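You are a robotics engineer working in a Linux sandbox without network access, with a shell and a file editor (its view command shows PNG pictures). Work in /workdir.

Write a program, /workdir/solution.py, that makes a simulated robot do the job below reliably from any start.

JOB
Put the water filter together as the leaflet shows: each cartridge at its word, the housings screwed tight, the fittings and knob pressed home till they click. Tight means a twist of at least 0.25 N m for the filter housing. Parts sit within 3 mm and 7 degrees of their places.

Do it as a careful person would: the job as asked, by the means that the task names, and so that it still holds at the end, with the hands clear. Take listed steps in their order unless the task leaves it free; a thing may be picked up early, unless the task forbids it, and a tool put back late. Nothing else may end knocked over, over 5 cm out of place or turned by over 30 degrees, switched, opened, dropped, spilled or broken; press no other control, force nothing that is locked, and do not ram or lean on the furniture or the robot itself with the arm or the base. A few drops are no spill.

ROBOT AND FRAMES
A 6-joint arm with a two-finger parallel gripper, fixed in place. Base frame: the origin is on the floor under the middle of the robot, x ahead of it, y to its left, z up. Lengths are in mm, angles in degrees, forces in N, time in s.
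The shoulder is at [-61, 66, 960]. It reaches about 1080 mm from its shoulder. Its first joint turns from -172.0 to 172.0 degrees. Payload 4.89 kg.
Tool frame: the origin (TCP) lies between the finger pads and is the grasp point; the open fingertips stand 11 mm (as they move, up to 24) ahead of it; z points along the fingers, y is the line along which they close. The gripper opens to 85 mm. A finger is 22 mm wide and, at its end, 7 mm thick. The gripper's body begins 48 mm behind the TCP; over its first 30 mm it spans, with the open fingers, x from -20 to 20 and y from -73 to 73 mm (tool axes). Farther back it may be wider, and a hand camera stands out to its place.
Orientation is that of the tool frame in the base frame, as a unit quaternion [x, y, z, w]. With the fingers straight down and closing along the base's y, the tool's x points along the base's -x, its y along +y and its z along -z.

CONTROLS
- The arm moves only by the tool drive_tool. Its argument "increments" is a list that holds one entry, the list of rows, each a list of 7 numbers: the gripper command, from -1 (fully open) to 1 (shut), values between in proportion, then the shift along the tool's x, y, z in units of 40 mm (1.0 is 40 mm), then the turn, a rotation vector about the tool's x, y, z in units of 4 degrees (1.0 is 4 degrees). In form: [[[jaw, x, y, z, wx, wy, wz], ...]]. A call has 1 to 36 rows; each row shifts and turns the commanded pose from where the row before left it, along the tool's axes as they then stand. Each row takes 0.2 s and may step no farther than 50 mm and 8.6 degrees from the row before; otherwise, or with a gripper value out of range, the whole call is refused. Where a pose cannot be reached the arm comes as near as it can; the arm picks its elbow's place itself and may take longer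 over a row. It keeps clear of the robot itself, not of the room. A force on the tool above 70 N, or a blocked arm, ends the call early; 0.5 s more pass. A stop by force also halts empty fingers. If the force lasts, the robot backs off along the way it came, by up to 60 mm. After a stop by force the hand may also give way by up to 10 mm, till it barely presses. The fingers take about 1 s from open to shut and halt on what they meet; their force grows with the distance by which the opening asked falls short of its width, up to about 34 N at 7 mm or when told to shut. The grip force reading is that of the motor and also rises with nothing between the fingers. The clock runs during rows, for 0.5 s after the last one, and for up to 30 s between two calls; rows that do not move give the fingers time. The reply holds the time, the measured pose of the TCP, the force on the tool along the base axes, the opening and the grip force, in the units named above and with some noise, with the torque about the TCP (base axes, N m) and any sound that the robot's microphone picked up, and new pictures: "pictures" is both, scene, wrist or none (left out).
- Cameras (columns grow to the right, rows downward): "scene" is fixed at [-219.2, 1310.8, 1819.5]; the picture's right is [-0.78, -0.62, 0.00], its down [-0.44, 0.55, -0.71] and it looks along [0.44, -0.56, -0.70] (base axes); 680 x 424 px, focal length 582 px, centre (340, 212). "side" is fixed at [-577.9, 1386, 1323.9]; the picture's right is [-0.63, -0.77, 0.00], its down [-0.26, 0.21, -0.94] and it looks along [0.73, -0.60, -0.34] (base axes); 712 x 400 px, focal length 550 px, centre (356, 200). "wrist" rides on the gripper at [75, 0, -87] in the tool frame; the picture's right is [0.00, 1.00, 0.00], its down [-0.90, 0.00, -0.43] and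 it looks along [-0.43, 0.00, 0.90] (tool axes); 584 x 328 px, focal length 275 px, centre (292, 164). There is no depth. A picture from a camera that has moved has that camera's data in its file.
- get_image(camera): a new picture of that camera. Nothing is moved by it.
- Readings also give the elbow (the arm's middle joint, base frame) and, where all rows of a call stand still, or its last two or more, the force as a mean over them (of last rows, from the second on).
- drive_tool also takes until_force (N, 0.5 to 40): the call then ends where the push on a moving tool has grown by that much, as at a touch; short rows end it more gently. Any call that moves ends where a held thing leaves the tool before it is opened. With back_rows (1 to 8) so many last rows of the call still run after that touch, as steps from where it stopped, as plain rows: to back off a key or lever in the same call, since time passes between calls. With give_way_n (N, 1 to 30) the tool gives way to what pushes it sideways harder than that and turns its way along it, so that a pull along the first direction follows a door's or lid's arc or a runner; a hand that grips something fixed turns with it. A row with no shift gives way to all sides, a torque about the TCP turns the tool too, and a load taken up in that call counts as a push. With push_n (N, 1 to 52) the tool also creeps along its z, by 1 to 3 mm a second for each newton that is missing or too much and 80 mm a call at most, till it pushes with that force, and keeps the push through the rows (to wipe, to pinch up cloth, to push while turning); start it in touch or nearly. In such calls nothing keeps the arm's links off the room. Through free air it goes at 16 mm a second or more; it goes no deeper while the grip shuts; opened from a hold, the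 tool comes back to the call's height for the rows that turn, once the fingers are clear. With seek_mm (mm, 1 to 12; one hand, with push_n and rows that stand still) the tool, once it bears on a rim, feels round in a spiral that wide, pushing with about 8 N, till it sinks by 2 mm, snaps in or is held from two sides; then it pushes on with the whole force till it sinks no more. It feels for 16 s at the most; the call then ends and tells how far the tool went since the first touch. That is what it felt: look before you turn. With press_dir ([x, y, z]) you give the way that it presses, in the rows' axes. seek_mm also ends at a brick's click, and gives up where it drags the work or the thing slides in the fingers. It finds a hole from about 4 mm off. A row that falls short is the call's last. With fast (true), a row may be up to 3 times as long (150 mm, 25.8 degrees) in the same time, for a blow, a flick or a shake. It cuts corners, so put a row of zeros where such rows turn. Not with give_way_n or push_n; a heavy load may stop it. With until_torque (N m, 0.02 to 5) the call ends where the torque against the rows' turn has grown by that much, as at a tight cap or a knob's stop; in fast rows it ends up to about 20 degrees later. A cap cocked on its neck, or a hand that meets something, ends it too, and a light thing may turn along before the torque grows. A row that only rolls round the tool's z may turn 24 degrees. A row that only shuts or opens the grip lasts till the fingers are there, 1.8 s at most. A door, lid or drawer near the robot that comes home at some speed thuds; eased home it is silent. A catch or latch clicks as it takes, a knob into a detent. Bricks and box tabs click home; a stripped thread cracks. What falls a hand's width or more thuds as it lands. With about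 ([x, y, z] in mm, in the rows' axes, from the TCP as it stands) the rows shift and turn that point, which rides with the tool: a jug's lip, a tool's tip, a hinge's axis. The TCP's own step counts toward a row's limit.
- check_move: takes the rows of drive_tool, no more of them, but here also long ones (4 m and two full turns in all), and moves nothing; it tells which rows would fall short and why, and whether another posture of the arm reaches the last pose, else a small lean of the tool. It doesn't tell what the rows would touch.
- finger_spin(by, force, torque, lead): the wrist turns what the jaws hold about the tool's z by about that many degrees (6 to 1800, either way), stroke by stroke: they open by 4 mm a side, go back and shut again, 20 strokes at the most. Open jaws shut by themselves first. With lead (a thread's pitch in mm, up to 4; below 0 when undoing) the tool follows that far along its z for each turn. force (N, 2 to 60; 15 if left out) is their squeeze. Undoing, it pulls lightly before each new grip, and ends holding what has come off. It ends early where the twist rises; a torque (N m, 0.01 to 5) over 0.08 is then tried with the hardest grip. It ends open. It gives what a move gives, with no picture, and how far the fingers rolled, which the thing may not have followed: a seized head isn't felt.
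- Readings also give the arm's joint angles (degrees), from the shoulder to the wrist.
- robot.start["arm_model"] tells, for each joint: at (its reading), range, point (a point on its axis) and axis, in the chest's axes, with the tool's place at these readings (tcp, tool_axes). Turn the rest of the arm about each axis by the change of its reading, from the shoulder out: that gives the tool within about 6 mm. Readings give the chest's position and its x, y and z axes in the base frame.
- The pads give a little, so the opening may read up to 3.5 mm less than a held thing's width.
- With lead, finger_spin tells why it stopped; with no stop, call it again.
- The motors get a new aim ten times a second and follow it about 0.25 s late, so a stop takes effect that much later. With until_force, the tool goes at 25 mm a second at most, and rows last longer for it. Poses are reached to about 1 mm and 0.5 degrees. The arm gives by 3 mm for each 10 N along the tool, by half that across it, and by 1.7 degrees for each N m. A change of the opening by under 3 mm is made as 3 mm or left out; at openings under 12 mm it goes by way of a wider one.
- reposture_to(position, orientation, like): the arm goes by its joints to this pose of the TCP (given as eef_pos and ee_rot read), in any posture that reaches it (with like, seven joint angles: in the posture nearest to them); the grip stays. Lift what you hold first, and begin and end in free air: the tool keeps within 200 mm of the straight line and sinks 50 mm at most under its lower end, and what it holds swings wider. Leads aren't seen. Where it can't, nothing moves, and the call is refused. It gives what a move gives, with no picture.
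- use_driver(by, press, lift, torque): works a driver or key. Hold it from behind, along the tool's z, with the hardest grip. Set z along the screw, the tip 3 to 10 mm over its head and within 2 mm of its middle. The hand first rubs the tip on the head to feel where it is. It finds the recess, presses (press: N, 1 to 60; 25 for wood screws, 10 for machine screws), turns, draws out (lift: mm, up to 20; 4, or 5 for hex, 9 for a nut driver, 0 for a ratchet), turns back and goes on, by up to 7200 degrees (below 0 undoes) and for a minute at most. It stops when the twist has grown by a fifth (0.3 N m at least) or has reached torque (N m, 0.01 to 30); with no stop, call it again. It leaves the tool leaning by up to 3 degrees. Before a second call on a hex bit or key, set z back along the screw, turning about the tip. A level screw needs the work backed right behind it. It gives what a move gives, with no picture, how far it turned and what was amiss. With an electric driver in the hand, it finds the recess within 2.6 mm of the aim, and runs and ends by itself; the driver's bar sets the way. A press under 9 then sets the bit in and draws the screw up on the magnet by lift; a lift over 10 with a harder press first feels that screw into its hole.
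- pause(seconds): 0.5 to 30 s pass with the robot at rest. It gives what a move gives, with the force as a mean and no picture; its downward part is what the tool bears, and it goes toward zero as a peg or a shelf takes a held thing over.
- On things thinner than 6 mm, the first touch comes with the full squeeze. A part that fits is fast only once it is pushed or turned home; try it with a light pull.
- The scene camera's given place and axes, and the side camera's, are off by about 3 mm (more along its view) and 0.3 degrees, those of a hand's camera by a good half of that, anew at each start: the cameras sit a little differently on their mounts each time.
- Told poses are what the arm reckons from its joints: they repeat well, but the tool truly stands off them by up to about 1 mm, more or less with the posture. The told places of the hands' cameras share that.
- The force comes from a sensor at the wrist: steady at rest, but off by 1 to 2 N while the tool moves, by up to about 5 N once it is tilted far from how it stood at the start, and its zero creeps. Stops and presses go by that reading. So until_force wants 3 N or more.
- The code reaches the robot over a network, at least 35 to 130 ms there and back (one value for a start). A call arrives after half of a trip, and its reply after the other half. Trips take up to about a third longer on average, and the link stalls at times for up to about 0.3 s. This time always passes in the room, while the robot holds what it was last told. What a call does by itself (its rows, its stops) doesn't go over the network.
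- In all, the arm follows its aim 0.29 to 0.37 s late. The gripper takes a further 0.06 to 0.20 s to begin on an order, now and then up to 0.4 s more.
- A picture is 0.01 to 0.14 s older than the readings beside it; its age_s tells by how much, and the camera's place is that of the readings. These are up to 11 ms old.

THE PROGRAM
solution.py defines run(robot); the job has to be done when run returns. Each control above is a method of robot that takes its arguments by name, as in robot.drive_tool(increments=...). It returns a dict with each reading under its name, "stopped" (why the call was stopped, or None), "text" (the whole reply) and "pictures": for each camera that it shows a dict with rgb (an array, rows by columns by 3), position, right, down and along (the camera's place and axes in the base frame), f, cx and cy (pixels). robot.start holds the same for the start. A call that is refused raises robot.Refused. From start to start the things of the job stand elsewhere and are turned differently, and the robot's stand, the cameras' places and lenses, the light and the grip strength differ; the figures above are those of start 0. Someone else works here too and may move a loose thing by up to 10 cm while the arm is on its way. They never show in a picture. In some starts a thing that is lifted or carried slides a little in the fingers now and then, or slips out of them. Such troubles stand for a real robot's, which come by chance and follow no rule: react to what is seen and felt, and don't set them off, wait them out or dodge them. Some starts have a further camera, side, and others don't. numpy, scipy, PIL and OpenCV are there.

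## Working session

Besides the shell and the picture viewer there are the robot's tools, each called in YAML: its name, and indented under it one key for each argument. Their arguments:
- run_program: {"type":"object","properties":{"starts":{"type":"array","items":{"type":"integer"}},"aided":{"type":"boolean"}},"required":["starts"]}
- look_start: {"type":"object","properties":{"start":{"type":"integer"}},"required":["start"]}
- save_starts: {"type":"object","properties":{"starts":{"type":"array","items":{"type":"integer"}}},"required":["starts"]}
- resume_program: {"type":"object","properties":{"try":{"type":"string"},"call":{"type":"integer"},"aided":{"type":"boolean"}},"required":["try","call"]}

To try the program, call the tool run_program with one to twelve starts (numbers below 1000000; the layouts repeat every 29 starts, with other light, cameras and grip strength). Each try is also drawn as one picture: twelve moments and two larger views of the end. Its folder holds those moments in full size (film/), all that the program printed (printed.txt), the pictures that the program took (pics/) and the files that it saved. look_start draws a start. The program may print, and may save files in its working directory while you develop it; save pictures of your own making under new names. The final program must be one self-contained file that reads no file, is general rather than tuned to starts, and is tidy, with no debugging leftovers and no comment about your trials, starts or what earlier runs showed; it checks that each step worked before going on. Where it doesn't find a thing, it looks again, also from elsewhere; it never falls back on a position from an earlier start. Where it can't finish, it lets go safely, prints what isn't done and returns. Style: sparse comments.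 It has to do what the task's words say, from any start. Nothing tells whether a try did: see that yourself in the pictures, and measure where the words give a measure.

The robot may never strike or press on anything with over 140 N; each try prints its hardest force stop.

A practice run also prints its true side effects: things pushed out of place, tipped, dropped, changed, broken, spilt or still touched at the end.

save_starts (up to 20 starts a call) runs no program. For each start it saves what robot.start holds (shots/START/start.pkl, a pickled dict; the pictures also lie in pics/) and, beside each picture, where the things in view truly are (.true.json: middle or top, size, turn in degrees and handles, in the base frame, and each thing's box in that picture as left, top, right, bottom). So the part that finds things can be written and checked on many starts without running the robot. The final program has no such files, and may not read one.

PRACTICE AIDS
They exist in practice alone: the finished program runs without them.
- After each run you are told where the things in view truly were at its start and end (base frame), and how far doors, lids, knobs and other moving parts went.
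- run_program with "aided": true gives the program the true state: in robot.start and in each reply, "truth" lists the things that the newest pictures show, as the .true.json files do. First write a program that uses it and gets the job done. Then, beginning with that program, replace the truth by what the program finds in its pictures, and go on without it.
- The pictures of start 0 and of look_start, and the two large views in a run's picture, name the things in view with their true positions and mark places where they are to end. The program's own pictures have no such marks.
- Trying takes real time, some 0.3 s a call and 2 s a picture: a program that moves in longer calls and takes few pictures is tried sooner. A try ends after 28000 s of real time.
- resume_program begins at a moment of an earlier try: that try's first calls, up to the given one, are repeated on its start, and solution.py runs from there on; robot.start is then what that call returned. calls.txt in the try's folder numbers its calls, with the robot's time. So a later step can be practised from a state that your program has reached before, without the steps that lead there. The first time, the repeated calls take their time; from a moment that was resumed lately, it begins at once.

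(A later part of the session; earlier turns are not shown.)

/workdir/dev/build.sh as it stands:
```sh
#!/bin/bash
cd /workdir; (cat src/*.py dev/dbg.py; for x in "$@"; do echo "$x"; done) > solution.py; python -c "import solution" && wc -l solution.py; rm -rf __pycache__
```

```bash
cd /workdir; cat src/h_plan.py src/i_bench.py
```

```text
# ---------------------------------------------------------------- planning grips

PICK = ((TIGHT, 7, 9), (SNUG, 12, 3), (ROOMY, 18, 0))
PLACE = ((TIGHT, 6, 6), (SNUG, 6, 2), (ROOMY, 6, 0))
FLOOR, STOPOVER = 1.2, 4


def strain(poses):
    """A cost for tool poses that are tilted or near the end of the arm's range."""
    posture = Posture(poses)
    _, _, yaw, roll = np.abs(posture.angles.T)
    return ((angle(poses[:, :3, 2], -Z) / 45) ** 2 + (roll / 150) ** 4 + (yaw / 55) ** 4
            + np.maximum(posture.span - 770, 0) / 12)


class Holds:
    """For each grip on a thing at pose T: the best tool pose, how far the jaws open there, and the cost.

    tiers: margins, spare opening and the cost of having no more room than that, the tightest first.
    """

    def __init__(self, space, kind, T, tiers, grips=None):
        grips = grips or kind.grips
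        poses = T @ kind.turns[:, None] @ grips.poses
        tilt, slope = angle(poses[..., :3, 2], -Z), np.abs(90 - angle(poses[..., :3, 1], Z))
        live = (tilt < 78) & (slope < 35)
        live[live] = space.headroom(poses[live], BODY.skin(60), 0) > 5
        retreats = [backed(poses, back) for back in (40, 18, 0)]
        for retreat in retreats[::2]:
            live[live] = space.reaches(retreat[live])
        cost, gape = np.full(live.shape, np.inf), np.zeros(live.shape)
        for width in np.unique(grips.widths):
            ok = live & (grips.widths == width)
            for margins, spare, dislike in tiers:
                ok = space.fits(poses, ok, width, margins, FLOOR)
                for retreat in retreats[::-1]:
                    ok = space.fits(retreat, ok, width + spare, margins, FLOOR)
                cost[ok], gape[ok] = dislike, width + spare
        ok = np.isfinite(cost)
        cost[ok] += strain(poses[ok]) + slope[ok] / 6 + space.disfavour(poses[ok])
        best = cost.argmin(0), np.arange(cost.shape[1])
        self.poses, self.gapes, self.costs = poses[best], gape[best], cost[best]


class Stop:
    """A pose at which a part can be put down or taken up; with a site, in that site."""

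    def __init__(self, space, kind, T, site=None):
        self.space, self.kind, self.T, self.seated = space, kind, T, site is not None
        self.drop, self.hover = (site.drop, site.mouth + 14) if site else (0, 15)

    def picks(self):
        return Holds(self.space, self.kind, self.T, PICK)

    def places(self):
        return Holds(self.space, self.kind, moved(self.T, self.drop * Z), PLACE)


class Move:
    """Taking a part at one stop, with the tool at hold in the part's frame, and bringing it to target."""

    def __init__(self, start, end, index):
        pick, place = start.picks.poses[index], moved(end.places.poses[index], -end.drop * Z)
        self.hold, self.gape, self.width = inv(start.T) @ pick, start.picks.gapes[index], start.kind.grips.widths[index]
        self.target, self.seated = place @ inv(self.hold), end.seated
        load = apply(inv(self.hold), start.kind.solid.skin(7))
        self.passable = start.space.route(pick, moved(place, end.hover * Z), self.width, load) is not None


def standoff(kind, hold, width):
    """How far back from a grip the fingertips are clear of the thing."""
    return np.clip(tip_reach(width) - apply(inv(hold), kind.points)[:, 2].min() + 12, 30, 65)


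class Planner:
    """Finds moves for a part in a space that doesn't hold that part. kit: the things that mark out the bench."""

    def __init__(self, space, part, kit):
        self.space, self.part, self.kit, self.kind = space, part, kit, part.kind
        self.start = Stop(space, self.kind, part.T)

    def grippable(self):
        return np.isfinite(self.start.picks.costs).any()

    def cheapest(self, goal, stops=()):
        """The cost and the first move of the cheapest chain of moves to the goal, by way of any of the stops."""
        starts, ends = [self.start, *stops], [goal, *stops]
        for _ in range(8):
            legs = (np.array([stop.picks.costs for stop in starts])[:, None] + self.kind.grips.costs
                    + np.array([stop.places.costs for stop in ends]))
            costs, onward = legs.min(-1), np.r_[0, np.full(len(stops), np.inf)]
            for _ in range(2):
                onward[1:] = (costs[1:] + onward).min(1) + STOPOVER
            here, chain = 0, []
            while np.isfinite((costs[0] + onward).min()) and all(move.passable for move in chain):
                there = (costs[here] + onward).argmin()
                index = legs[here, there].argmin()
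                chain.append(Move(starts[here], ends[there], index))
                if not chain[-1].passable:
                    ends[there].places.costs[index] = np.inf
                elif there == 0:
                    chain[0].cost, chain[0].legs = (costs[0] + onward).min(), len(chain)  #dbg
                    return (costs[0] + onward).min(), chain[0]
                here = there
            if not chain:
                break
        return np.inf, None

    def bench_stops(self):
        """For one free spot after another, the poses in which the part could be laid down there."""
        rests = [rest for rest in self.kind.rests[:3] if apply(rest, self.kind.points)[:, 2].min() < 2]
        for x, y in free_spots(self.space, self.kind, self.kit):
            poses = [self.space.bench @ shift(x, y, 0) @ spin(degrees) @ shift(-apply(rest, self.kind.middle) * [1, 1, 0]) @ rest
                     for rest in rests for degrees in range(0, 360 if abs(rest[2, 2]) < .9 or self.kind.repeat else 1, 45)]
            stops = [Stop(self.space, self.kind, T) for T in poses if self.space.headroom(T, self.kind.points, 12) > -2]
            yield [stop for stop in stops if np.isfinite(stop.places.costs).any()]

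    def aside(self):
        """A move to free bench."""
        for stops in self.bench_stops() if self.grippable() else ():
            stops.sort(key=lambda stop: (self.start.picks.costs + self.kind.grips.costs + stop.places.costs).min())
            for stop in stops[:2]:
                if move := self.cheapest(stop)[1]:
                    return move
        return None

    def home(self, site, base):
        """The first move on the part's way to a site. A keyed part may stop in the site turned another way."""
        if not self.grippable():
            return None
        goal = Stop(self.space, self.kind, base @ site.home, site)
        head = self.kind.points[self.kind.points[:, 2] > 17]
        turned = [Stop(self.space, self.kind, T, site) for T in goal.T @ spin(np.arange(45, 360, 45))
                  if self.kind.repeat == 360 and self.space.headroom(T, head, 4) > 2]
        stops, move, enough = [], None, 12 + self.start.picks.costs.min()
        for more in itertools.chain([[], turned], self.bench_stops()):
            stops += more
            cost, move = self.cheapest(goal, stops)
            if cost < enough:
                break
            enough += 4
        return move

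    def drag(self):
        """For a part that no grip can take: a pose of the shut fingertips on its top, and the way to slide it."""
        points = apply(self.part.T, self.kind.points)
        tops = points[points[:, 2] > points[:, 2].max() - 1.5]
        tops = tops[np.argsort(np.linalg.norm(tops - self.part.place, axis=1))][::max(1, len(tops) // 6)]
        grips = [G for tilt in (0, 20) for G in spin(np.arange(0, 360, 15)) @ fingertip(tilt)]
        poses = np.array([moved(G, top) for top in tops for G in grips])
        costs = strain(poses) + self.space.disfavour(poses) + np.repeat(np.arange(len(tops)), len(grips)) / 2
        options = []
        for way in 45 * turn(Z, np.arange(0, 360, 20)) @ X:
            steps = np.outer((.15, .3, .5, .75, 1), way)
            if self.space.headroom(moved(self.part.T, steps), self.kind.points, 0).min() < -2:
                continue
            ok = self.space.free(poses, 0, SNUG, FLOOR)
            for step in steps:
                ok[ok] = self.space.free(moved(poses[ok], step), 0, SNUG, FLOOR)
            picks = Holds(self.space, self.kind, moved(self.part.T, way), PICK).costs + self.kind.grips.costs
            if ok.any():
                best = np.where(ok, costs, np.inf).argmin()
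                options.append((costs[best] + min(picks.min(), 40) - np.isfinite(picks).mean() * 20, poses[best], way))
        return min(options, key=lambda option: option[0])[1:] if options else None


def fingertip(tilt):
    """The tool pose that sets the shut fingertips on the origin; tilted, with their lower edge."""
    return frame(turn(Y, tilt) @ DOWN) @ shift(11 * np.sign(tilt), 0, -tip_reach(0))


def free_spots(space, kind, things):
    """Places among the things with room for a kind, those that the arm reaches best first."""
    x, y = cell_places(8)
    room = ndimage.distance_transform_edt(space.heights[4::8, 4::8] < 1) * 8 * CELL
    places = apply(space.bench, np.stack([x, y, 0 * x], -1))
    score = np.minimum(room, kind.radius + 50) - np.abs(np.linalg.norm((places - HUB)[..., :2], axis=-1) - 600) / 8
    score[(within(things, space.bench, x, y) < kind.radius * .6) | (room < kind.radius * .5 + 14)] = -np.inf
    for _ in range(7):
        best = np.unravel_index(score.argmax(), score.shape)
        if np.isfinite(score[best]):
            yield x[best], y[best]
            score[np.hypot(x - x[best], y - y[best]) < 60] = -np.inf


# ---------------------------------------------------------------- keeping track of the bench

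class Changed(Exception):
    """Things are not as they were taken to be, so the step has to be planned anew."""


class Stuck(Exception):
    """The job can't go on."""


KIT = [(HOUSING, 3), *((kind, 1) for kind in CARTRIDGES[::-1]), (SEAL, 3), (LINK, 2), (ELBOW, 1), (STOPPER, 1),
       (GAUGE, 1), (KNOB, 1), (SPOUT, 1)]
TOUR = ((420, 150), (420, -70), (240, -80), (240, 170), (60, 170), (60, -80), (-110, -70), (-110, 150), (-290, 130),
        (-290, -60))
AREA = np.array([(-420, -290), (480, 370)])


def weights(axes, shifts, turns):
    """A fit's 6 x 6 prior weight from weights along and about three axes."""
    return linalg.block_diag(axes @ np.diag(shifts) @ axes.T, axes @ np.diag(turns) @ axes.T)


class Bench:
    """Knows where things are, and moves the hand about to look at them."""

    def __init__(self, robot):
        self.arm, self.error = Arm(robot), np.eye(4)
        self.base, self.loose, self.fitted, self.failures = None, [], [], []
        self.frame, self.strange, self.cover = None, None, 0

    def things(self, *without):
        fitted = [Thing(site.kind, self.base.T @ site.home) for site in self.fitted]
        return [thing for thing in [self.base, *self.loose, *fitted] if thing not in without]

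    def space(self, *without):
        heights = stamped(np.maximum(self.strange, self.cover), self.frame, self.things(*without))
        return Space(self.frame, heights, self.failures)

    def view(self):
        view = self.arm.view()
        view.correct(self.error)
        note('view', len(PICS), np.round(view.tool[:3, 3]), self.arm.reply['t'])  #dbg
        PICS.append(0)  #dbg
        return view

    def path(self, space, T, width, load=None):
        path = space.route(self.arm.aim, T, width, load)
        for x, y in ((0, -60), (200, 0), (-150, -60)) if path is None else ():
            middle = frame(DOWN, apply(self.frame, (x, y, 300)))
            middle = frame(orientation(Posture(middle).angles * [1, 0, 0, 0]), middle[:3, 3])
            legs = space.route(self.arm.aim, middle, width, load), space.route(middle, T, width, load)
            if None not in legs:
                return legs[0] + legs[1]
        return path

    def travel(self, space, T, width):
        """Bring the empty hand to pose T with that opening, and take a view. None if there is no way."""
        arm = self.arm
        path = self.path(space, T, min(width, arm.opening))
        if path is None:
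            return None
        jaws = [width] if abs(width - arm.jaws) > 1 else []
        if not arm.follow(jaws + path if width < arm.opening else path + jaws, look=True):
            note('travel cut', arm.reply['text'], T, arm.pose)  #dbg
            self.failures.append(T)
            arm.line(moved(arm.aim, 30 * Z), 15)
            return None
        return self.view()

    def look_at(self, target, distance, space=None, facing=None, tilt=0):
        """A view of a point, if possible with the camera's side of the hand facing that way."""
        space, width = space or self.space(), max(self.arm.opening, 50)
        for reach in (distance, distance + 50, distance + 120):
            poses, tilts = lookouts(self.arm.mount, target, reach)
            cost = effort(self.arm.aim, poses) + .35 * np.abs(tilts - tilt)
            if facing is not None:
                cost += .15 * angle(poses[:, :3, 0] * [1, 1, 0], facing)
            order = np.argsort(cost)[:300]
            for index in order[space.free(poses[order], width, WIDE)][:3]:
                view = self.travel(space, poses[index], width)
                if view:
                    return view
        return None

    def look_round(self, target, distance):
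        """Views of a point from two sides."""
        space = self.space()
        first = self.look_at(target, distance, space, tilt=15)
        aside = self.arm.aim[:3, 1] * [1, 1, 0] * distance / 3
        second = self.look_at(target + aside, distance, space) or self.look_at(target - aside, distance, space)
        return [view for view in (first, second) if view]

    def tour(self, stops, space):
        views = [self.look_at(apply(self.frame, (x, y, 0)), 370, space, -self.frame[:3, 1]) for x, y in stops]
        return [view for view in views if view]

    def first_sight(self):
        """The base's pose from the first pictures, or from views to either side."""
        arm = self.arm
        pictures = arm.robot.start['pictures']
        T = find_base([self.view()]) if 'wrist' in pictures else None
        if T is None:
            T = find_base([View(picture) for name, picture in pictures.items() if name != 'wrist'])
        slew = Posture(arm.aim).angles[0]
        if slew < -100:
            arm.line(nudge(arm.aim, np.radians([0, 0, 0, 0, 0, -100 - slew]), HUB))
        start = moved(arm.aim, max(TABLE + 350 - arm.aim[2, 3], 0) * Z)
        for degrees in (90, 180, -90, 0):
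            if T is None:
                arm.line(start @ spin(degrees), look=True)
                T = find_base([self.view()])
        if T is None:
            raise Stuck('the filter base was not found')
        return T

    def survey(self):
        """Look over the whole bench, calibrate the hand camera on the base, and find the kit."""
        T = self.frame = self.first_sight()
        self.base, self.strange = Thing(BASE, T), first_heights(T)
        self.cover = first_cover(T, self.arm.aim)
        space = self.space()
        views = self.tour(TOUR, space)
        T = fit(BASE.solid, T, views, (10, 10, 8, 6, 4), prior=level(T))
        close = [self.look_at(apply(T, 30 * Z), 280, space, side * T[:3, 0], 20) for side in (-1, 1)]
        views += [view for view in close if view]
        T = fit(BASE.solid, T, views, (8, 8, 6, 6, 5, 4, 4, 3, 3, 2, 2, 1.5, 1.5), prior=level(T), camera=True)
        self.error, self.frame, self.base = views[0].error, T, Thing(BASE, T)
        self.loose = find_leaflet(views, T)
        chart = Chart(views[:], T, *AREA)
        for kind, count in [(BLOCK, 1), (RACK, 1), *KIT]:
            self.loose += chart.find(kind, kind.rests[:2], self.things(), count)
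        note('survey', [(t.kind.name[:4], round(float(t.share), 2)) for t in self.loose])  #dbg
        views += [View(picture) for name, picture in self.arm.robot.start['pictures'].items() if name == 'scene']
        self.strange, self.cover = strange_heights(views, T, self.things(), False), 60
        for thing in [thing for thing in self.loose if thing.kind.fans and thing.share < .48]:
            self.loose.remove(thing)
            self.admit(thing)
        for kind, count in KIT:
            if self.count(kind) < count:
                self.search(chart, kind, count - self.count(kind))
        self.strange = strange_heights(views, T, self.things(), all(self.count(kind) == count for kind, count in KIT))
        self.cover = 0

    def count(self, kind):
        return sum(thing.kind is kind for thing in self.things())

    def admit(self, thing):
        """Look closely at what may be a thing, and take it up if it is one."""
        self.loose.append(thing)
        views = self.look_round(thing.place, 190 + thing.kind.radius)
        self.loose.remove(thing)
        if not views:
            return None
        others = screens(self.things(), thing)
        thing.slack = 3
        thing = settle(settle(thing, views, others), views, others, 2)
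        resting = at_rest(thing, self.frame)
        thing = settle(resting, views, others, 2) if resting else thing
        share = support(thing, views, others)
        note('admit', thing.kind.name, round(share, 2), bool(resting), self.local(thing.T))  #dbg
        if share < (.36 if resting else .42) or any(thing.meets(other) for other in self.things()):
            return None
        self.loose.append(thing)
        return thing

    def search(self, chart, kind, count=1):
        """Find things of a kind in a chart, however they lie."""
        found = []
        for rests, slack in ((kind.rests, .01), (odd_rests(kind), 3)):
            for thing in chart.find(kind, rests, self.things(), count + 1, enough=.27, slack=slack):
                if len(found) < count:
                    found += filter(None, [self.admit(thing)])
            if len(found) == count:
                break
        return found

    def seek(self, kind, near=None):
        """Find a thing that has gone astray: near a point, else anywhere on the bench."""
        note('seek', kind.name, near)  #dbg
        self.cover = 100 if kind.radius > 40 else 45
        try:
            found = []
            if near is not None:
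                centre = apply(inv(self.frame), near) * [1, 1, 0]
                views = self.look_round(apply(self.frame, centre), 340)
                low, high = np.clip([centre[:2] - 190, centre[:2] + 190], *AREA)
                found = self.search(Chart(views, self.frame, low, high), kind) if views else []
            for offset in ((0, 0), (-45, 40)):
                if not found:
                    found = self.search(Chart(self.tour(np.add(TOUR, offset), self.space()), self.frame, *AREA), kind)
            return found[0] if found else None
        finally:
            self.cover = 0

    def lose(self, thing, near):
        self.loose.remove(thing)
        found = self.seek(thing.kind, near)
        if found:
            found.doubts = thing.doubts + (np.linalg.norm(found.place - thing.place) < 6)
        raise Changed

    def confirm(self, thing, views):
        """Refit a thing to close views of it, and make sure that its neighbours are still in place."""
        others = screens(self.things(thing), thing)
        seen = settle(thing, views, others)
        share = support(seen, views[-1:], others)
        note('confirm', thing.kind.name, round(share, 2), np.round(seen.place - thing.place, 1), round(float(apart(seen.T, thing.T)), 1))  #dbg
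        if share < .27 and thing.doubts < 2:
            self.lose(thing, thing.place)
        if share >= .27:
            thing.T = seen.T
        for other in self.loose:
            gap = np.linalg.norm(other.place - thing.place) - other.kind.radius
            if other is not thing and other.kind.fans and not other.doubts and gap < 130:
                share, length = match(other.kind.solid, other.T, views[-1], screens(self.things(), other, 150), 3)
                if length > 45 and share < .13:
                    note('neighbour', other.kind.name, round(share, 2), length)  #dbg
                    self.lose(other, other.place)

    def sight_base(self, view, spot, others=()):
        """The base's pose as this view has it around a spot on it."""
        T = self.base.T
        others = [*others, *screens(self.things(), self.base, 0)]
        prior = T, apply(T, spot), weights(np.eye(3), (8, 8, 8), (3e6, 3e6, 2e5))
        seen = fit(BASE.solid, T, [view], (3.5, 3, 2.5, 2, 1.5, 1.5), others, prior)
        share, length = match(BASE.solid, seen, view, others, 1.5)
        note('base', round(share, 2), length, np.round(apply(inv(T) @ seen, spot) - spot, 1), round(float(heading((inv(T) @ seen)[:3, 0])), 2))  #dbg
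        if length < 60:
            return T
        if share < .3:
            return None
        self.base.T = frame(turn(Z, heading(seen[:3, 0])), (*seen[:2, 3], TABLE))
        return seen

    def refind_base(self, views):
        T = find_base(views)
        T = fit(BASE.solid, self.base.T if T is None else T, views, (10, 8, 6, 4, 3, 2, 1.5), screens(self.things(), self.base, 0),
                level(self.base.T if T is None else T))
        self.base.T = T

    def local(self, T):  #dbg
        T = inv(self.base.T) @ T  #dbg
        return np.round(T[:3, 3], 1), 'tilt', round(float(angle(T[:3, 2], Z)), 1), 'yaw', round(float(heading(T[:3, 0] if abs(T[2, 2]) > .7 else T[:3, 2])), 1)  #dbg
```

```bash
cd /workdir; cat src/j_job.py
```

```text
# ---------------------------------------------------------------- the job

SEARCH = ((0, 0), (1.8, 0), (-1.8, 0), (3.6, 0), (-3.6, 0), (0, 1.8), (0, -1.8), (5.4, 0), (-5.4, 0))
TIGHT_TWIST = .3


def sight_load(kind, held, view):
    """A held part's pose in the tool's frame, as a view shows it; it may have slid between the pads."""
    axes, pivot = view.tool[:3, :3], apply(view.tool, 14 * Z)
    ray = unit(pivot - view.eye)
    firm = weights(np.column_stack([ray, axes[:, 1], np.cross(ray, axes[:, 1])]), (60, 20, 4), (4e3, 2e4, 4e3))

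    def fitted(T):
        T = fit(kind.solid, T, [view], (2.5, 2, 1.5, 1.5), prior=(T, pivot, firm))
        share, length = match(kind.solid, T, view)
        return share * min(length, 40) / 40, T

    share, T = fitted(view.tool @ held)
    pads = frame(axes @ turn(X, -90), pivot)
    steps = np.arange(-13, 13.1, 1)
    slid = scan(kind.solid, view.tool @ held, [view], slides(pads, steps, steps, np.arange(-20, 21, 4)))
    slid_share, slid = fitted(fitted(slid)[1])
    note('load', kind.name, round(share, 2), delta(view.tool @ held, T, view.tool), 'slid', round(slid_share, 2), delta(view.tool @ held, slid, view.tool))  #dbg
    if slid_share > max(1.2 * share + .04, .25):
        T = slid
    elif share < .15:
        return held
    return inv(view.tool) @ T


@functools.cache
def presses(kind):
    """Tool poses in a part's frame that bear on it from above."""
    if kind is SPOUT:
        corner = shift(11, 0, -tip_reach(8.8))
        grips = [(spin(way) @ frame(turn(Y, tilt) @ DOWN, (-1.5, 0, 32.1)) @ corner @ spin(flip), 8.8, 0)
                 for way in (-30, 0, 30, 60, 120, 180) for tilt in (45, 52, 60) for flip in (0, 180)]
        return Grips([grip for grip in grips if takes(kind.solid, moved(grip[0], 2 * Z), grip[1])])
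    grips = fan(kind.points[:, 2].max() * Z, Y, -Z, 50.5 if kind is SEAL else 0, (.5,), tilts=(0,))
    return Grips([(S @ G, *rest) for S in spin(np.arange(0, 180, 15)) for G, *rest in grips])


class Job(Bench):
    def __init__(self, robot):
        super().__init__(robot)
        self.steps = leaflet_steps()

    def misfit(self, part, site):
        """How a part stands off its site: sideways, upward, tilted and turned."""
        T = inv(self.base.T @ site.home) @ part.T
        repeat = 360 if part.kind.marked else part.kind.repeat
        turned = abs(wrap(heading(T[:3, 0]) * 360 / repeat)) * repeat / 360 if repeat else 0
        return np.hypot(*T[:2, 3]), T[2, 3], angle(T[:3, 2], Z), turned

    def sits(self, part, site):
        aside, above, tilt, turned = self.misfit(part, site)
        high = {SEAL: 19, HOUSING: 3.5}.get(part.kind, 4.5 if part.kind in CARTRIDGES else 8)
        return aside < 4 and above < high and tilt < (20 if part.kind is SEAL else 10) and turned < 4.5

    def on_base(self, part):
        x, y, z = apply(inv(self.base.T) @ part.T, part.kind.points).T
        return np.any((np.abs(x) < 142) & (np.abs(y) < 64) & (z > DECK - 3))

    def planner(self, part, *without):
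        return Planner(self.space(part, *without), part, self.extent)

    def fail(self, pose):
        self.failures.append(pose)
        raise Changed

    def choose(self, site):
        """The next thing to do for a site, or None."""
        for part in self.loose:
            if part.kind.fans and part.kind is not site.kind and self.on_base(part):
                if move := self.planner(part).aside():
                    return functools.partial(self.carry, part, move, site)
        if not any(part.kind is site.kind for part in self.loose) and not self.seek(site.kind):
            raise Stuck(f'no {site.kind.name} was found')
        parts = sorted((part for part in self.loose if part.kind is site.kind), key=lambda part: (
            not self.on_base(part), np.linalg.norm(part.place - apply(self.base.T, site.home[:3, 3]))))
        for part in parts:
            if move := self.planner(part).home(site, self.base.T):
                return functools.partial(self.carry, part, move, site)
        for part, other in itertools.product(parts, self.loose):
            gap = np.linalg.norm(other.place - part.place) - other.kind.radius - part.kind.radius
            if other is not part and other.kind.fans and gap < 70 and self.planner(part, other).home(site, self.base.T):
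                if move := self.planner(other).aside():
                    return functools.partial(self.carry, other, move, site)
        for part in parts:
            if drag := self.planner(part).drag():
                return functools.partial(self.drag, part, *drag)
        return None

    def sight_loose(self, part, views):
        """Refit a part to views on the way to it, and give up the plan if it isn't where it was."""
        planned = Thing(part.kind, part.T)
        self.confirm(part, views)
        if part.kind.marked and (T := read_dial(part.T, views[-1])) is not None:
            part.T = T
        if np.linalg.norm(part.place - planned.place) > 4 or apart(part.T, planned.T) > 7:
            raise Changed

    def drag(self, part, pose, way):
        """Slide a part over the bench under the shut fingertips."""
        arm, hold = self.arm, inv(part.T) @ pose
        view = self.travel(self.space(), backed(pose, 60), 0)
        if view is None:
            self.fail(pose)
        self.sight_loose(part, [view])
        arm.line(backed(part.T @ hold, -6), 4, loaded=True, until_force=5)
        arm.line(moved(arm.aim, way), 3, loaded=True, push_n=8)
        note('drag', part.kind.name, way, arm.reply['text'])  #dbg
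        arm.line(backed(arm.aim, 60), 12)
        self.failures.append(pose)
        self.lose(part, part.place + way)

    def pick(self, part, move):
        """Grip a part; its pose in the tool's frame."""
        arm, kind = self.arm, part.kind
        space, near = self.space(), standoff(kind, move.hold, move.width)
        views = []
        for back in (near + 60, near):
            pose = backed(part.T @ move.hold, back)
            if back > near and not space.free(pose, move.gape, SNUG)[0]:
                continue
            if views:
                arm.line(pose, 20, look=True)
            views.append(self.view() if views else self.travel(space, pose, move.gape))
            if views[-1] is None:
                self.fail(part.T @ move.hold)
            self.sight_loose(part, views if part.slack > .1 else views[-1:])
        pose = part.T @ move.hold
        arm.line(pose, 5, until_force=6)
        short = np.linalg.norm(arm.pose[:3, 3] - pose[:3, 3])
        if short < 3.5:
            if arm.stopped:
                arm.line(moved(arm.aim, 1.2 * Z))
            arm.grip(0, look=True, loaded=True)
        note('pick', kind.name, 'short', round(short, 1), arm.stopped, 'opening', arm.opening, move.width, 'F', arm.force)  #dbg
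        if short >= 3.5 or not -4.5 < arm.opening - move.width < 3.5:
            arm.grip(move.gape)
            arm.line(backed(arm.aim, near), 10)
            self.failures.append(pose)
            self.lose(part, part.place)
        view, held = self.view(), inv(arm.pose) @ part.T
        held[1, 3] = inv(move.hold)[1, 3]
        T = view.tool @ held
        prior = level(T, apply(view.tool, 14 * Z), max(part.slack, .1))
        prior[2][:] += weights(np.eye(3), (5, 5, 5), (3e3, 3e3, 3e3))
        others = screens(self.things(part), part)
        seen = fit(kind.solid, T, [view], (3, 2.5, 2, 1.5, 1.5), others, prior)
        share = support(Thing(kind, seen), [view], others)
        note('held', round(share, 2), delta(T, seen, view.tool))  #dbg
        return inv(view.tool) @ seen if share > .25 else held

    def carrying(self, part, width):
        """Make sure that the part is still in the hand."""
        arm = self.arm
        if arm.opening < width - 4.5 or 'left the tool' in (arm.stopped or ''):
            note('dropped', arm.stopped, arm.opening, arm.heard)  #dbg
            near = arm.pose[:3, 3]
            arm.grip(max(width + 10, 30))
            self.lose(part, near)

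    def bring(self, part, held, width, target):
        """Carry the part to the pose target; a view from there, or None if there is no way."""
        space, pose = self.space(part), target @ inv(held)
        path = self.path(space, pose, width, apply(held, part.kind.solid.skin(7)))
        if path is None or not space.free(pose, width, TIGHT)[0]:
            return None
        arrived = self.arm.follow(path, look=True)
        self.carrying(part, width)
        note('bring', arrived, len(path), self.arm.stopped, self.arm.opening)  #dbg
        return self.view() if arrived else None

    def lower(self, pose, width, part):
        """Go down to a pose, or till something is touched."""
        arm = self.arm
        slow = moved(pose, 18 * Z)
        steps = [*between(arm.aim, slow, 5)] if arm.aim[2, 3] > slow[2, 3] else []
        arm.follow(steps + [*between(steps[-1] if steps else arm.aim, pose, 2.2)], loaded=True, until_force=5.5)
        self.carrying(part, width)

    def let_go(self, part, held):
        """Open, draw back, and take a view of the part."""
        arm = self.arm
        width = arm.opening + 6.5
        arm.grip(width, loaded=True)
        near = standoff(part.kind, inv(held), width)
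        far = backed(arm.aim, near + 50)
        steps = [arm.aim, *between(arm.aim, backed(arm.aim, near), 9)]
        if self.space(part).free(far, width, SNUG)[0]:
            steps += [*between(steps[-1], far, 25)]
        arm.follow(steps, look=True)
        return self.view()

    def lay(self, part, held, width, target):
        """Put a held part down on the bench."""
        view = self.bring(part, held, width, moved(target, 15 * Z))
        if view:
            held = sight_load(part.kind, held, view)
            self.lower(moved(target, -2 * Z) @ inv(held), width, part)
        else:
            self.lower(moved(self.arm.aim, (TABLE - self.arm.aim[2, 3]) * Z), width, part)
        part.T = self.arm.pose @ held
        view = self.let_go(part, held)
        resting = at_rest(part, self.frame)
        part.T, part.slack, part.doubts = (resting or part).T, .01 if resting else 3, 0
        self.confirm(part, [view])

    def insert(self, part, held, move, site):
        """Bring a held part down into its site; its pose in the hand then, or None if it won't go."""
        arm, kind, width = self.arm, part.kind, move.width
        local, spot = inv(self.base.T) @ move.target, site.home[:3, 3]
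        view = self.bring(part, held, width, moved(move.target, (site.mouth + 14) * Z))
        for attempt, (along, aside) in enumerate(SEARCH):
            if view is None:
                return None
            held = sight_load(kind, held, view)
            base = self.sight_base(view, spot, [(kind.solid, view.tool @ held)])
            if base is None:
                self.base_lost = True
                return None
            height = (inv(base @ local) @ arm.pose @ held)[2, 3]
            if attempt and height < site.drop + 3.5:
                return held
            pose = base @ local @ inv(held)
            if not self.space(part).free(moved(pose, (site.drop + 3) * Z), width + 5, TIGHT, 0)[0]:
                note('no room')  #dbg
                return None
            sideways = unit(pose[:3, 1] * [1, 1, 0])
            pose = moved(pose, aside * sideways + along * np.cross(sideways, Z))
            if attempt:
                arm.line(moved(arm.aim, 4 * Z), 4, loaded=True)
            arm.line(moved(pose, (height + (4 if attempt else 0)) * Z), 10)
            self.lower(moved(pose, (site.drop - 3.5) * Z), width, part)
            height = (inv(base @ local) @ arm.pose @ held)[2, 3]
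            note('insert', kind.name, attempt, 'height', round(height, 1), arm.stopped, arm.force, arm.heard)  #dbg
            if height < site.drop + 3.5:
                return held
            view = self.view()
        return None

    def sight_seated(self, part, site, view):
        """Refit a part that should be in its site."""
        kind, others = part.kind, screens(self.things(part), part)
        base = self.sight_base(view, site.home[:3, 3], [(kind.solid, part.T)])
        base = self.base.T if base is None else base
        T = frame(turn(Z, heading(part.T[:3, 0])), apply(base, site.home[:3, 3]))
        T = scan(kind.solid, T, [view], moved(np.eye(4), np.outer(np.arange(-1, min(site.mouth, 18), .7), Z)), others)
        T = fit(kind.solid, T, [view], (3, 2.5, 2, 1.5, 1.5), others, (T, T[:3, 3], weights(np.eye(3), (40, 40, 3), (1e4, 1e4, 30))))
        if kind.marked and (dial := read_dial(T, view)) is not None:
            T = dial
        share, length = match(kind.solid, T, view, others)
        part.T, part.slack = self.base.T @ inv(base) @ T, 1
        note('seated', kind.name, round(share, 2), length, np.round(self.misfit(part, site), 1))  #dbg
        return share > .25 and length > 20

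    def check_seated(self, part, site, view):
        if not self.sight_seated(part, site, view):
            view = self.look_at(part.place, 200, facing=-self.frame[:3, 1], tilt=30)
            if not view or not self.sight_seated(part, site, view):
                self.lose(part, part.place)

    def carry(self, part, move, site):
        note('CARRY', part.kind.name, self.local(part.T), 'to', self.local(move.target), 'seated' if move.seated else 'aside', 'cost', round(move.cost, 1), 'gape', move.gape, 'tilts', np.round([angle((T @ move.hold)[:3, 2], -Z) for T in (part.T, move.target)]))  #dbg
        held = self.pick(part, move)
        origin = self.arm.pose @ held
        if not move.seated:
            return self.lay(part, held, move.width, move.target)
        self.base_lost = False
        seated = self.insert(part, held, move, site)
        if seated is None:
            self.failures.append(move.target @ move.hold)
            self.lay(part, held, move.width, origin)
            if self.base_lost:
                self.refind_base(self.look_round(self.base.place, 340))
            return None
        part.T = self.arm.pose @ seated
        part.T = moved(part.T, -self.misfit(part, site)[1] * Z)
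        return self.check_seated(part, site, self.let_go(part, seated))

    def press(self, part, site, forces):
        """Bear on a part from above till it clicks."""
        arm, kind, grips = self.arm, part.kind, presses(part.kind)
        spare = 7 if kind is SPOUT else 0
        tiers = [(margins, spare, dislike) for margins, _, dislike in PLACE]
        holds = Holds(self.space(part), kind, self.base.T @ site.home, tiers, grips)
        costs = holds.costs + .1 * effort(arm.aim, holds.poses)
        if not np.isfinite(costs.min()):
            raise Stuck(f'there is no room to press the {kind.name}')
        hold, width = inv(self.base.T) @ holds.poses[costs.argmin()], grips.widths[0]
        view = self.travel(self.space(), backed(self.base.T @ hold, 65), width + spare)
        if view is None:
            self.fail(self.base.T @ hold)
        if self.sight_seated(part, site, view) and not self.sits(part, site):
            raise Changed
        pose = self.base.T @ hold
        above = moved(pose, (max(self.misfit(part, site)[1], 0) + 5) * Z)
        arm.line(above, 5 if spare else 20, **({'until_force': 6} if spare else {}))
        if spare:
            arm.grip(width)
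        arm.heard.clear()
        for force in forces:
            arm.line(moved(pose, -(force / 2 + 4) * Z), 1.5, loaded=True, until_force=force)
            note('press', kind.name, force, np.round(apply(inv(self.base.T), arm.pose[:3, 3]) - hold[:3, 3], 1), arm.stopped, arm.force, arm.heard)  #dbg
            if arm.heard:
                break
        clicked = bool(arm.heard) and 'pop' not in arm.heard[-1]
        arm.follow([width + spare, *between(arm.aim, above, 6), *between(above, backed(above, 60), 12)], look=True)
        self.check_seated(part, site, self.view())
        return clicked

    def screw(self, part, site):
        """Turn a housing down its neck, stroke by stroke, till it is tight."""
        arm, width = self.arm, HOUSING.grips.widths[0]

        def pose(turned):
            top = apply(self.base.T @ site.home, (97.5 - 21 + tip_reach(width) - min(turned / 180, 6)) * Z)
            return frame(turn(Z, Posture(frame(DOWN, top)).angles[0] + 160) @ DOWN, top)

        def stroke(degrees, step, **options):
            before = Posture(arm.pose).angles[3]
            rows = int(np.ceil(abs(degrees) / step))
            arm.follow([*(arm.aim @ spin(np.arange(1, rows + 1) * degrees / rows))], **options)
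            return np.round(arm.reply['joint angles'][-1], 1), before

        view = self.travel(self.space(), backed(pose(0), 40), width + 14)
        if view is None:
            raise Changed
        if self.sight_seated(part, site, view) and not self.sits(part, site):
            raise Changed
        turned, tight = 0, False
        while not tight and turned < 1600:
            arm.line(pose(turned), 5, until_force=8)
            arm.follow([0, backed(arm.aim, -1.2)], loaded=True)
            zero, start = arm.moment[2], Posture(arm.pose).angles[3]
            if abs(arm.opening - width) > 4:
                break
            quick = np.clip(900 - turned, 0, 320)
            if quick:
                stroke(quick, 23, loaded=True, until_torque=.16)
            if not arm.stopped and quick < 320:
                stroke(320 - quick, 4, loaded=True, until_torque=TIGHT_TWIST)
            tight = bool(arm.stopped)
            if tight:
                note('stopped', arm.stopped, round(start - Posture(arm.pose).angles[3]), round(arm.moment[2] - zero, 2), arm.force, arm.heard)  #dbg
                for _ in range(12):
                    if arm.moment[2] - zero > TIGHT_TWIST + .04 or Posture(arm.aim).angles[3] < -166:
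                        break
                    stroke(3, 3, loaded=True)
                tight = arm.moment[2] - zero > TIGHT_TWIST
            done = start - Posture(arm.pose).angles[3]
            turned += done
            note('stroke', round(turned), round(arm.moment[2] - zero, 2), arm.force, arm.opening, arm.heard)  #dbg
            arm.grip(width + 11, loaded=True)
            if not tight:
                stroke(-done, 23)
        arm.grip(width + 11)
        arm.line(backed(arm.aim, 70), 15, look=True)
        site.home = moved(site.home, -6 * Z)
        self.check_seated(part, site, self.view())
        if not tight:
            site.home = moved(site.home, 6 * Z)
        return tight

    def finish(self, part, site):
        """Whether a part that sits in its site is now home."""
        if part.kind is HOUSING:
            return self.screw(part, site)
        if part.kind is SEAL and (self.misfit(part, site)[1] > 2.5 or self.misfit(part, site)[2] > 5):
            self.press(part, site, (7,))
        elif part.kind is not SEAL and part.kind not in CARTRIDGES:
            self.press(part, site, (26, 38))
        aside, above, tilt, turned = self.misfit(part, site)
        return above < 3 and tilt < 7 and turned < 6

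    def work_on(self, sites):
        """One move or one finishing touch for a step's open sites."""
        for site in sites:
            for part in self.loose:
                if part.kind is site.kind and self.sits(part, site):
                    if self.finish(part, site):
                        self.loose.remove(part)
                        self.fitted.append(site)
                        note('DONE', site.kind.name, self.arm.reply['t'])  #dbg
                        checkpoint(self)  #dbg
                    return
        for site in sites:
            if action := self.choose(site):
                action()
                return
        raise Stuck(f'the {sites[0].kind.name} lies where it cannot be gripped')

    def assemble(self):
        if self.base is None:  #dbg
            self.survey()  #dbg
            checkpoint(self)  #dbg
            if STOP_AFTER_SURVEY: return  #dbg
        self.extent = [Thing(thing.kind, thing.T) for thing in self.things()]
        for step in self.steps:
            for _ in range(8 * len(step) + 4):
                if sites := [site for site in step if site not in self.fitted]:
                    with contextlib.suppress(Changed):
                        self.work_on(sites)
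            if any(site not in self.fitted for site in step):
                raise Stuck(f'the {step[0].kind.name} did not go home')

    def withdraw(self):
        self.arm.line(moved(self.arm.aim, max(TABLE + 260 - self.arm.aim[2, 3], 20) * Z), 25)


def run(robot):
    job = Job(robot)
    restore(job)  #dbg
    try:
        job.assemble()
    except Stuck as reason:
        print('Stopped:', reason)
    job.withdraw()
    left = [site.kind.name for step in job.steps for site in step if site not in job.fitted]
    print('Not done: ' + ', '.join(left) if left else 'The water filter is assembled.')
```

```bash
cd /workdir; rm -f dev/states/82.pkl; dev/build.sh
```

```text
2199 solution.py
```

run_program:
  starts: [60,63]

```text
start 60: the program ran to its end; ended at 252 s after 86 calls; force stops 0; side effects: none; picture: runs/022_start60/film.png
truly, at the start (base frame, mm): filter base middle [427.0, 560.0, 767.0], turned -90.0 degrees; housing seal middle [264.0, 629.0, 755.0], turned -86.0 degrees; silt cartridge middle [557.0, 642.0, 783.0], turned -57.0 degrees; housing seal middle [270.0, 541.0, 755.0], turned -86.0 degrees; carbon cartridge middle [290.0, 741.0, 783.0], turned -121.0 degrees; housing seal middle [276.0, 453.0, 755.0], turned -86.0 degrees; mineral cartridge middle [494.0, 774.0, 783.0], turned -61.0 degrees; link tube middle [571.0, 488.0, 763.0], turned -27.0 degrees; link tube middle [438.0, 193.0, 763.0], turned 87.0 degrees; filter housing middle [343.0, 859.0, 789.0], turned -110.0 degrees; filter housing middle [472.0, 875.0, 789.0], turned -97.0 degrees; filter housing middle [551.0, 865.0, 768.0], turned 89.0 degrees; inlet elbow middle [573.0, 169.0, 748.0], turned -59.0 degrees; drain stopper middle [331.0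, 439.0, 748.0], turned -87.0 degrees; pressure gauge middle [601.0, 288.0, 758.0], turned 43.0 degrees; filter spout middle [301.0, 227.0, 749.0], turned -71.0 degrees
truly, at the end (base frame, mm): filter base middle [427.0, 560.0, 767.0], turned -90.0 degrees; housing seal middle [459.0, 646.0, 771.0], turned -105.0 degrees; silt cartridge middle [459.0, 647.0, 811.0], turned -94.0 degrees; housing seal middle [460.0, 560.0, 771.0], turned -62.0 degrees; carbon cartridge middle [290.0, 741.0, 783.0], turned -121.0 degrees; housing seal middle [460.0, 474.0, 771.0], turned -68.0 degrees; mineral cartridge middle [494.0, 774.0, 783.0], turned -61.0 degrees; link tube middle [571.0, 488.0, 763.0], turned -27.0 degrees; link tube middle [438.0, 193.0, 763.0], turned 87.0 degrees; filter housing middle [343.0, 859.0, 789.0], turned -110.0 degrees; filter housing middle [472.0, 875.0, 789.0], turned -97.0 degrees; filter housing middle [551.0, 865.0, 768.0], turned 89.0 degrees; inlet elbow middle [573.0, 169.0, 748.0], turned -59.0 degrees; drain stopper middle [331.0, 439.0, 748.0], turned -87.0 degrees; pressure gauge middle [601.0, 288.0, 758.0], turned 43.0 degrees; filter spout middle [301.0, 227.0, 749.0], turned -71.0 degrees
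Stopped: the silt cartridge did not go home
Not done: carbon cartridge, mineral cartridge, housing, housing, housing, link, link, stopper, elbow, gauge, knob, spout

start 63: the program ran to its end; ended at 234 s after 85 calls; force stops 0; side effects: none; picture: runs/022_start63/film.png
truly, at the start (base frame, mm): filter base middle [442.0, -525.0, 767.0], turned 179.0 degrees; housing seal middle [491.0, -374.0, 755.0], turned 176.0 degrees; silt cartridge middle [649.0, -652.0, 783.0], turned 141.0 degrees; housing seal middle [403.0, -368.0, 755.0], turned 176.0 degrees; carbon cartridge middle [626.0, -362.0, 783.0], turned 174.0 degrees; housing seal middle [315.0, -362.0, 755.0], turned 176.0 degrees; mineral cartridge middle [668.0, -544.0, 783.0], turned 29.0 degrees; link tube middle [76.0, -579.0, 763.0], turned 167.0 degrees; link tube middle [169.0, -704.0, 763.0], turned 110.0 degrees; filter housing middle [731.0, -385.0, 768.0], turned 137.0 degrees; filter housing middle [768.0, -548.0, 768.0], turned 123.0 degrees; filter housing middle [755.0, -695.0, 768.0], turned -120.0 degrees; inlet elbow middle [123.0, -548.0, 748.0], turned 5.0 degrees; drain stopper middle [236.0, -694.0, 748.0], turned -166.0 degrees; pressure gauge middle [360.0, -680.0, 758.0], turned -143.0 degrees; filter spout middle [91.0, -473.0, 755.0], turned 10.0 degrees
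truly, at the end (base frame, mm): filter base middle [442.0, -525.0, 767.0], turned 179.0 degrees; housing seal middle [527.0, -559.0, 771.0], turned 170.0 degrees; silt cartridge middle [527.0, -560.0, 811.0], turned 138.0 degrees; housing seal middle [441.0, -557.0, 771.0], turned -156.0 degrees; carbon cartridge middle [626.0, -362.0, 783.0], turned 174.0 degrees; housing seal middle [355.0, -555.0, 771.0], turned -171.0 degrees; mineral cartridge middle [668.0, -544.0, 783.0], turned 29.0 degrees; link tube middle [76.0, -579.0, 763.0], turned 167.0 degrees; link tube middle [169.0, -704.0, 763.0], turned 110.0 degrees; filter housing middle [731.0, -385.0, 768.0], turned 137.0 degrees; filter housing middle [768.0, -548.0, 768.0], turned 123.0 degrees; filter housing middle [755.0, -695.0, 768.0], turned -120.0 degrees; inlet elbow middle [123.0, -548.0, 748.0], turned 5.0 degrees; drain stopper middle [236.0, -694.0, 748.0], turned -166.0 degrees; pressure gauge middle [360.0, -680.0, 758.0], turned -143.0 degrees; filter spout middle [91.0, -473.0, 755.0], turned 10.0 degrees
Stopped: the silt cartridge did not go home
Not done: carbon cartridge, mineral cartridge, housing, housing, housing, link, link, stopper, elbow, gauge, knob, spout
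```

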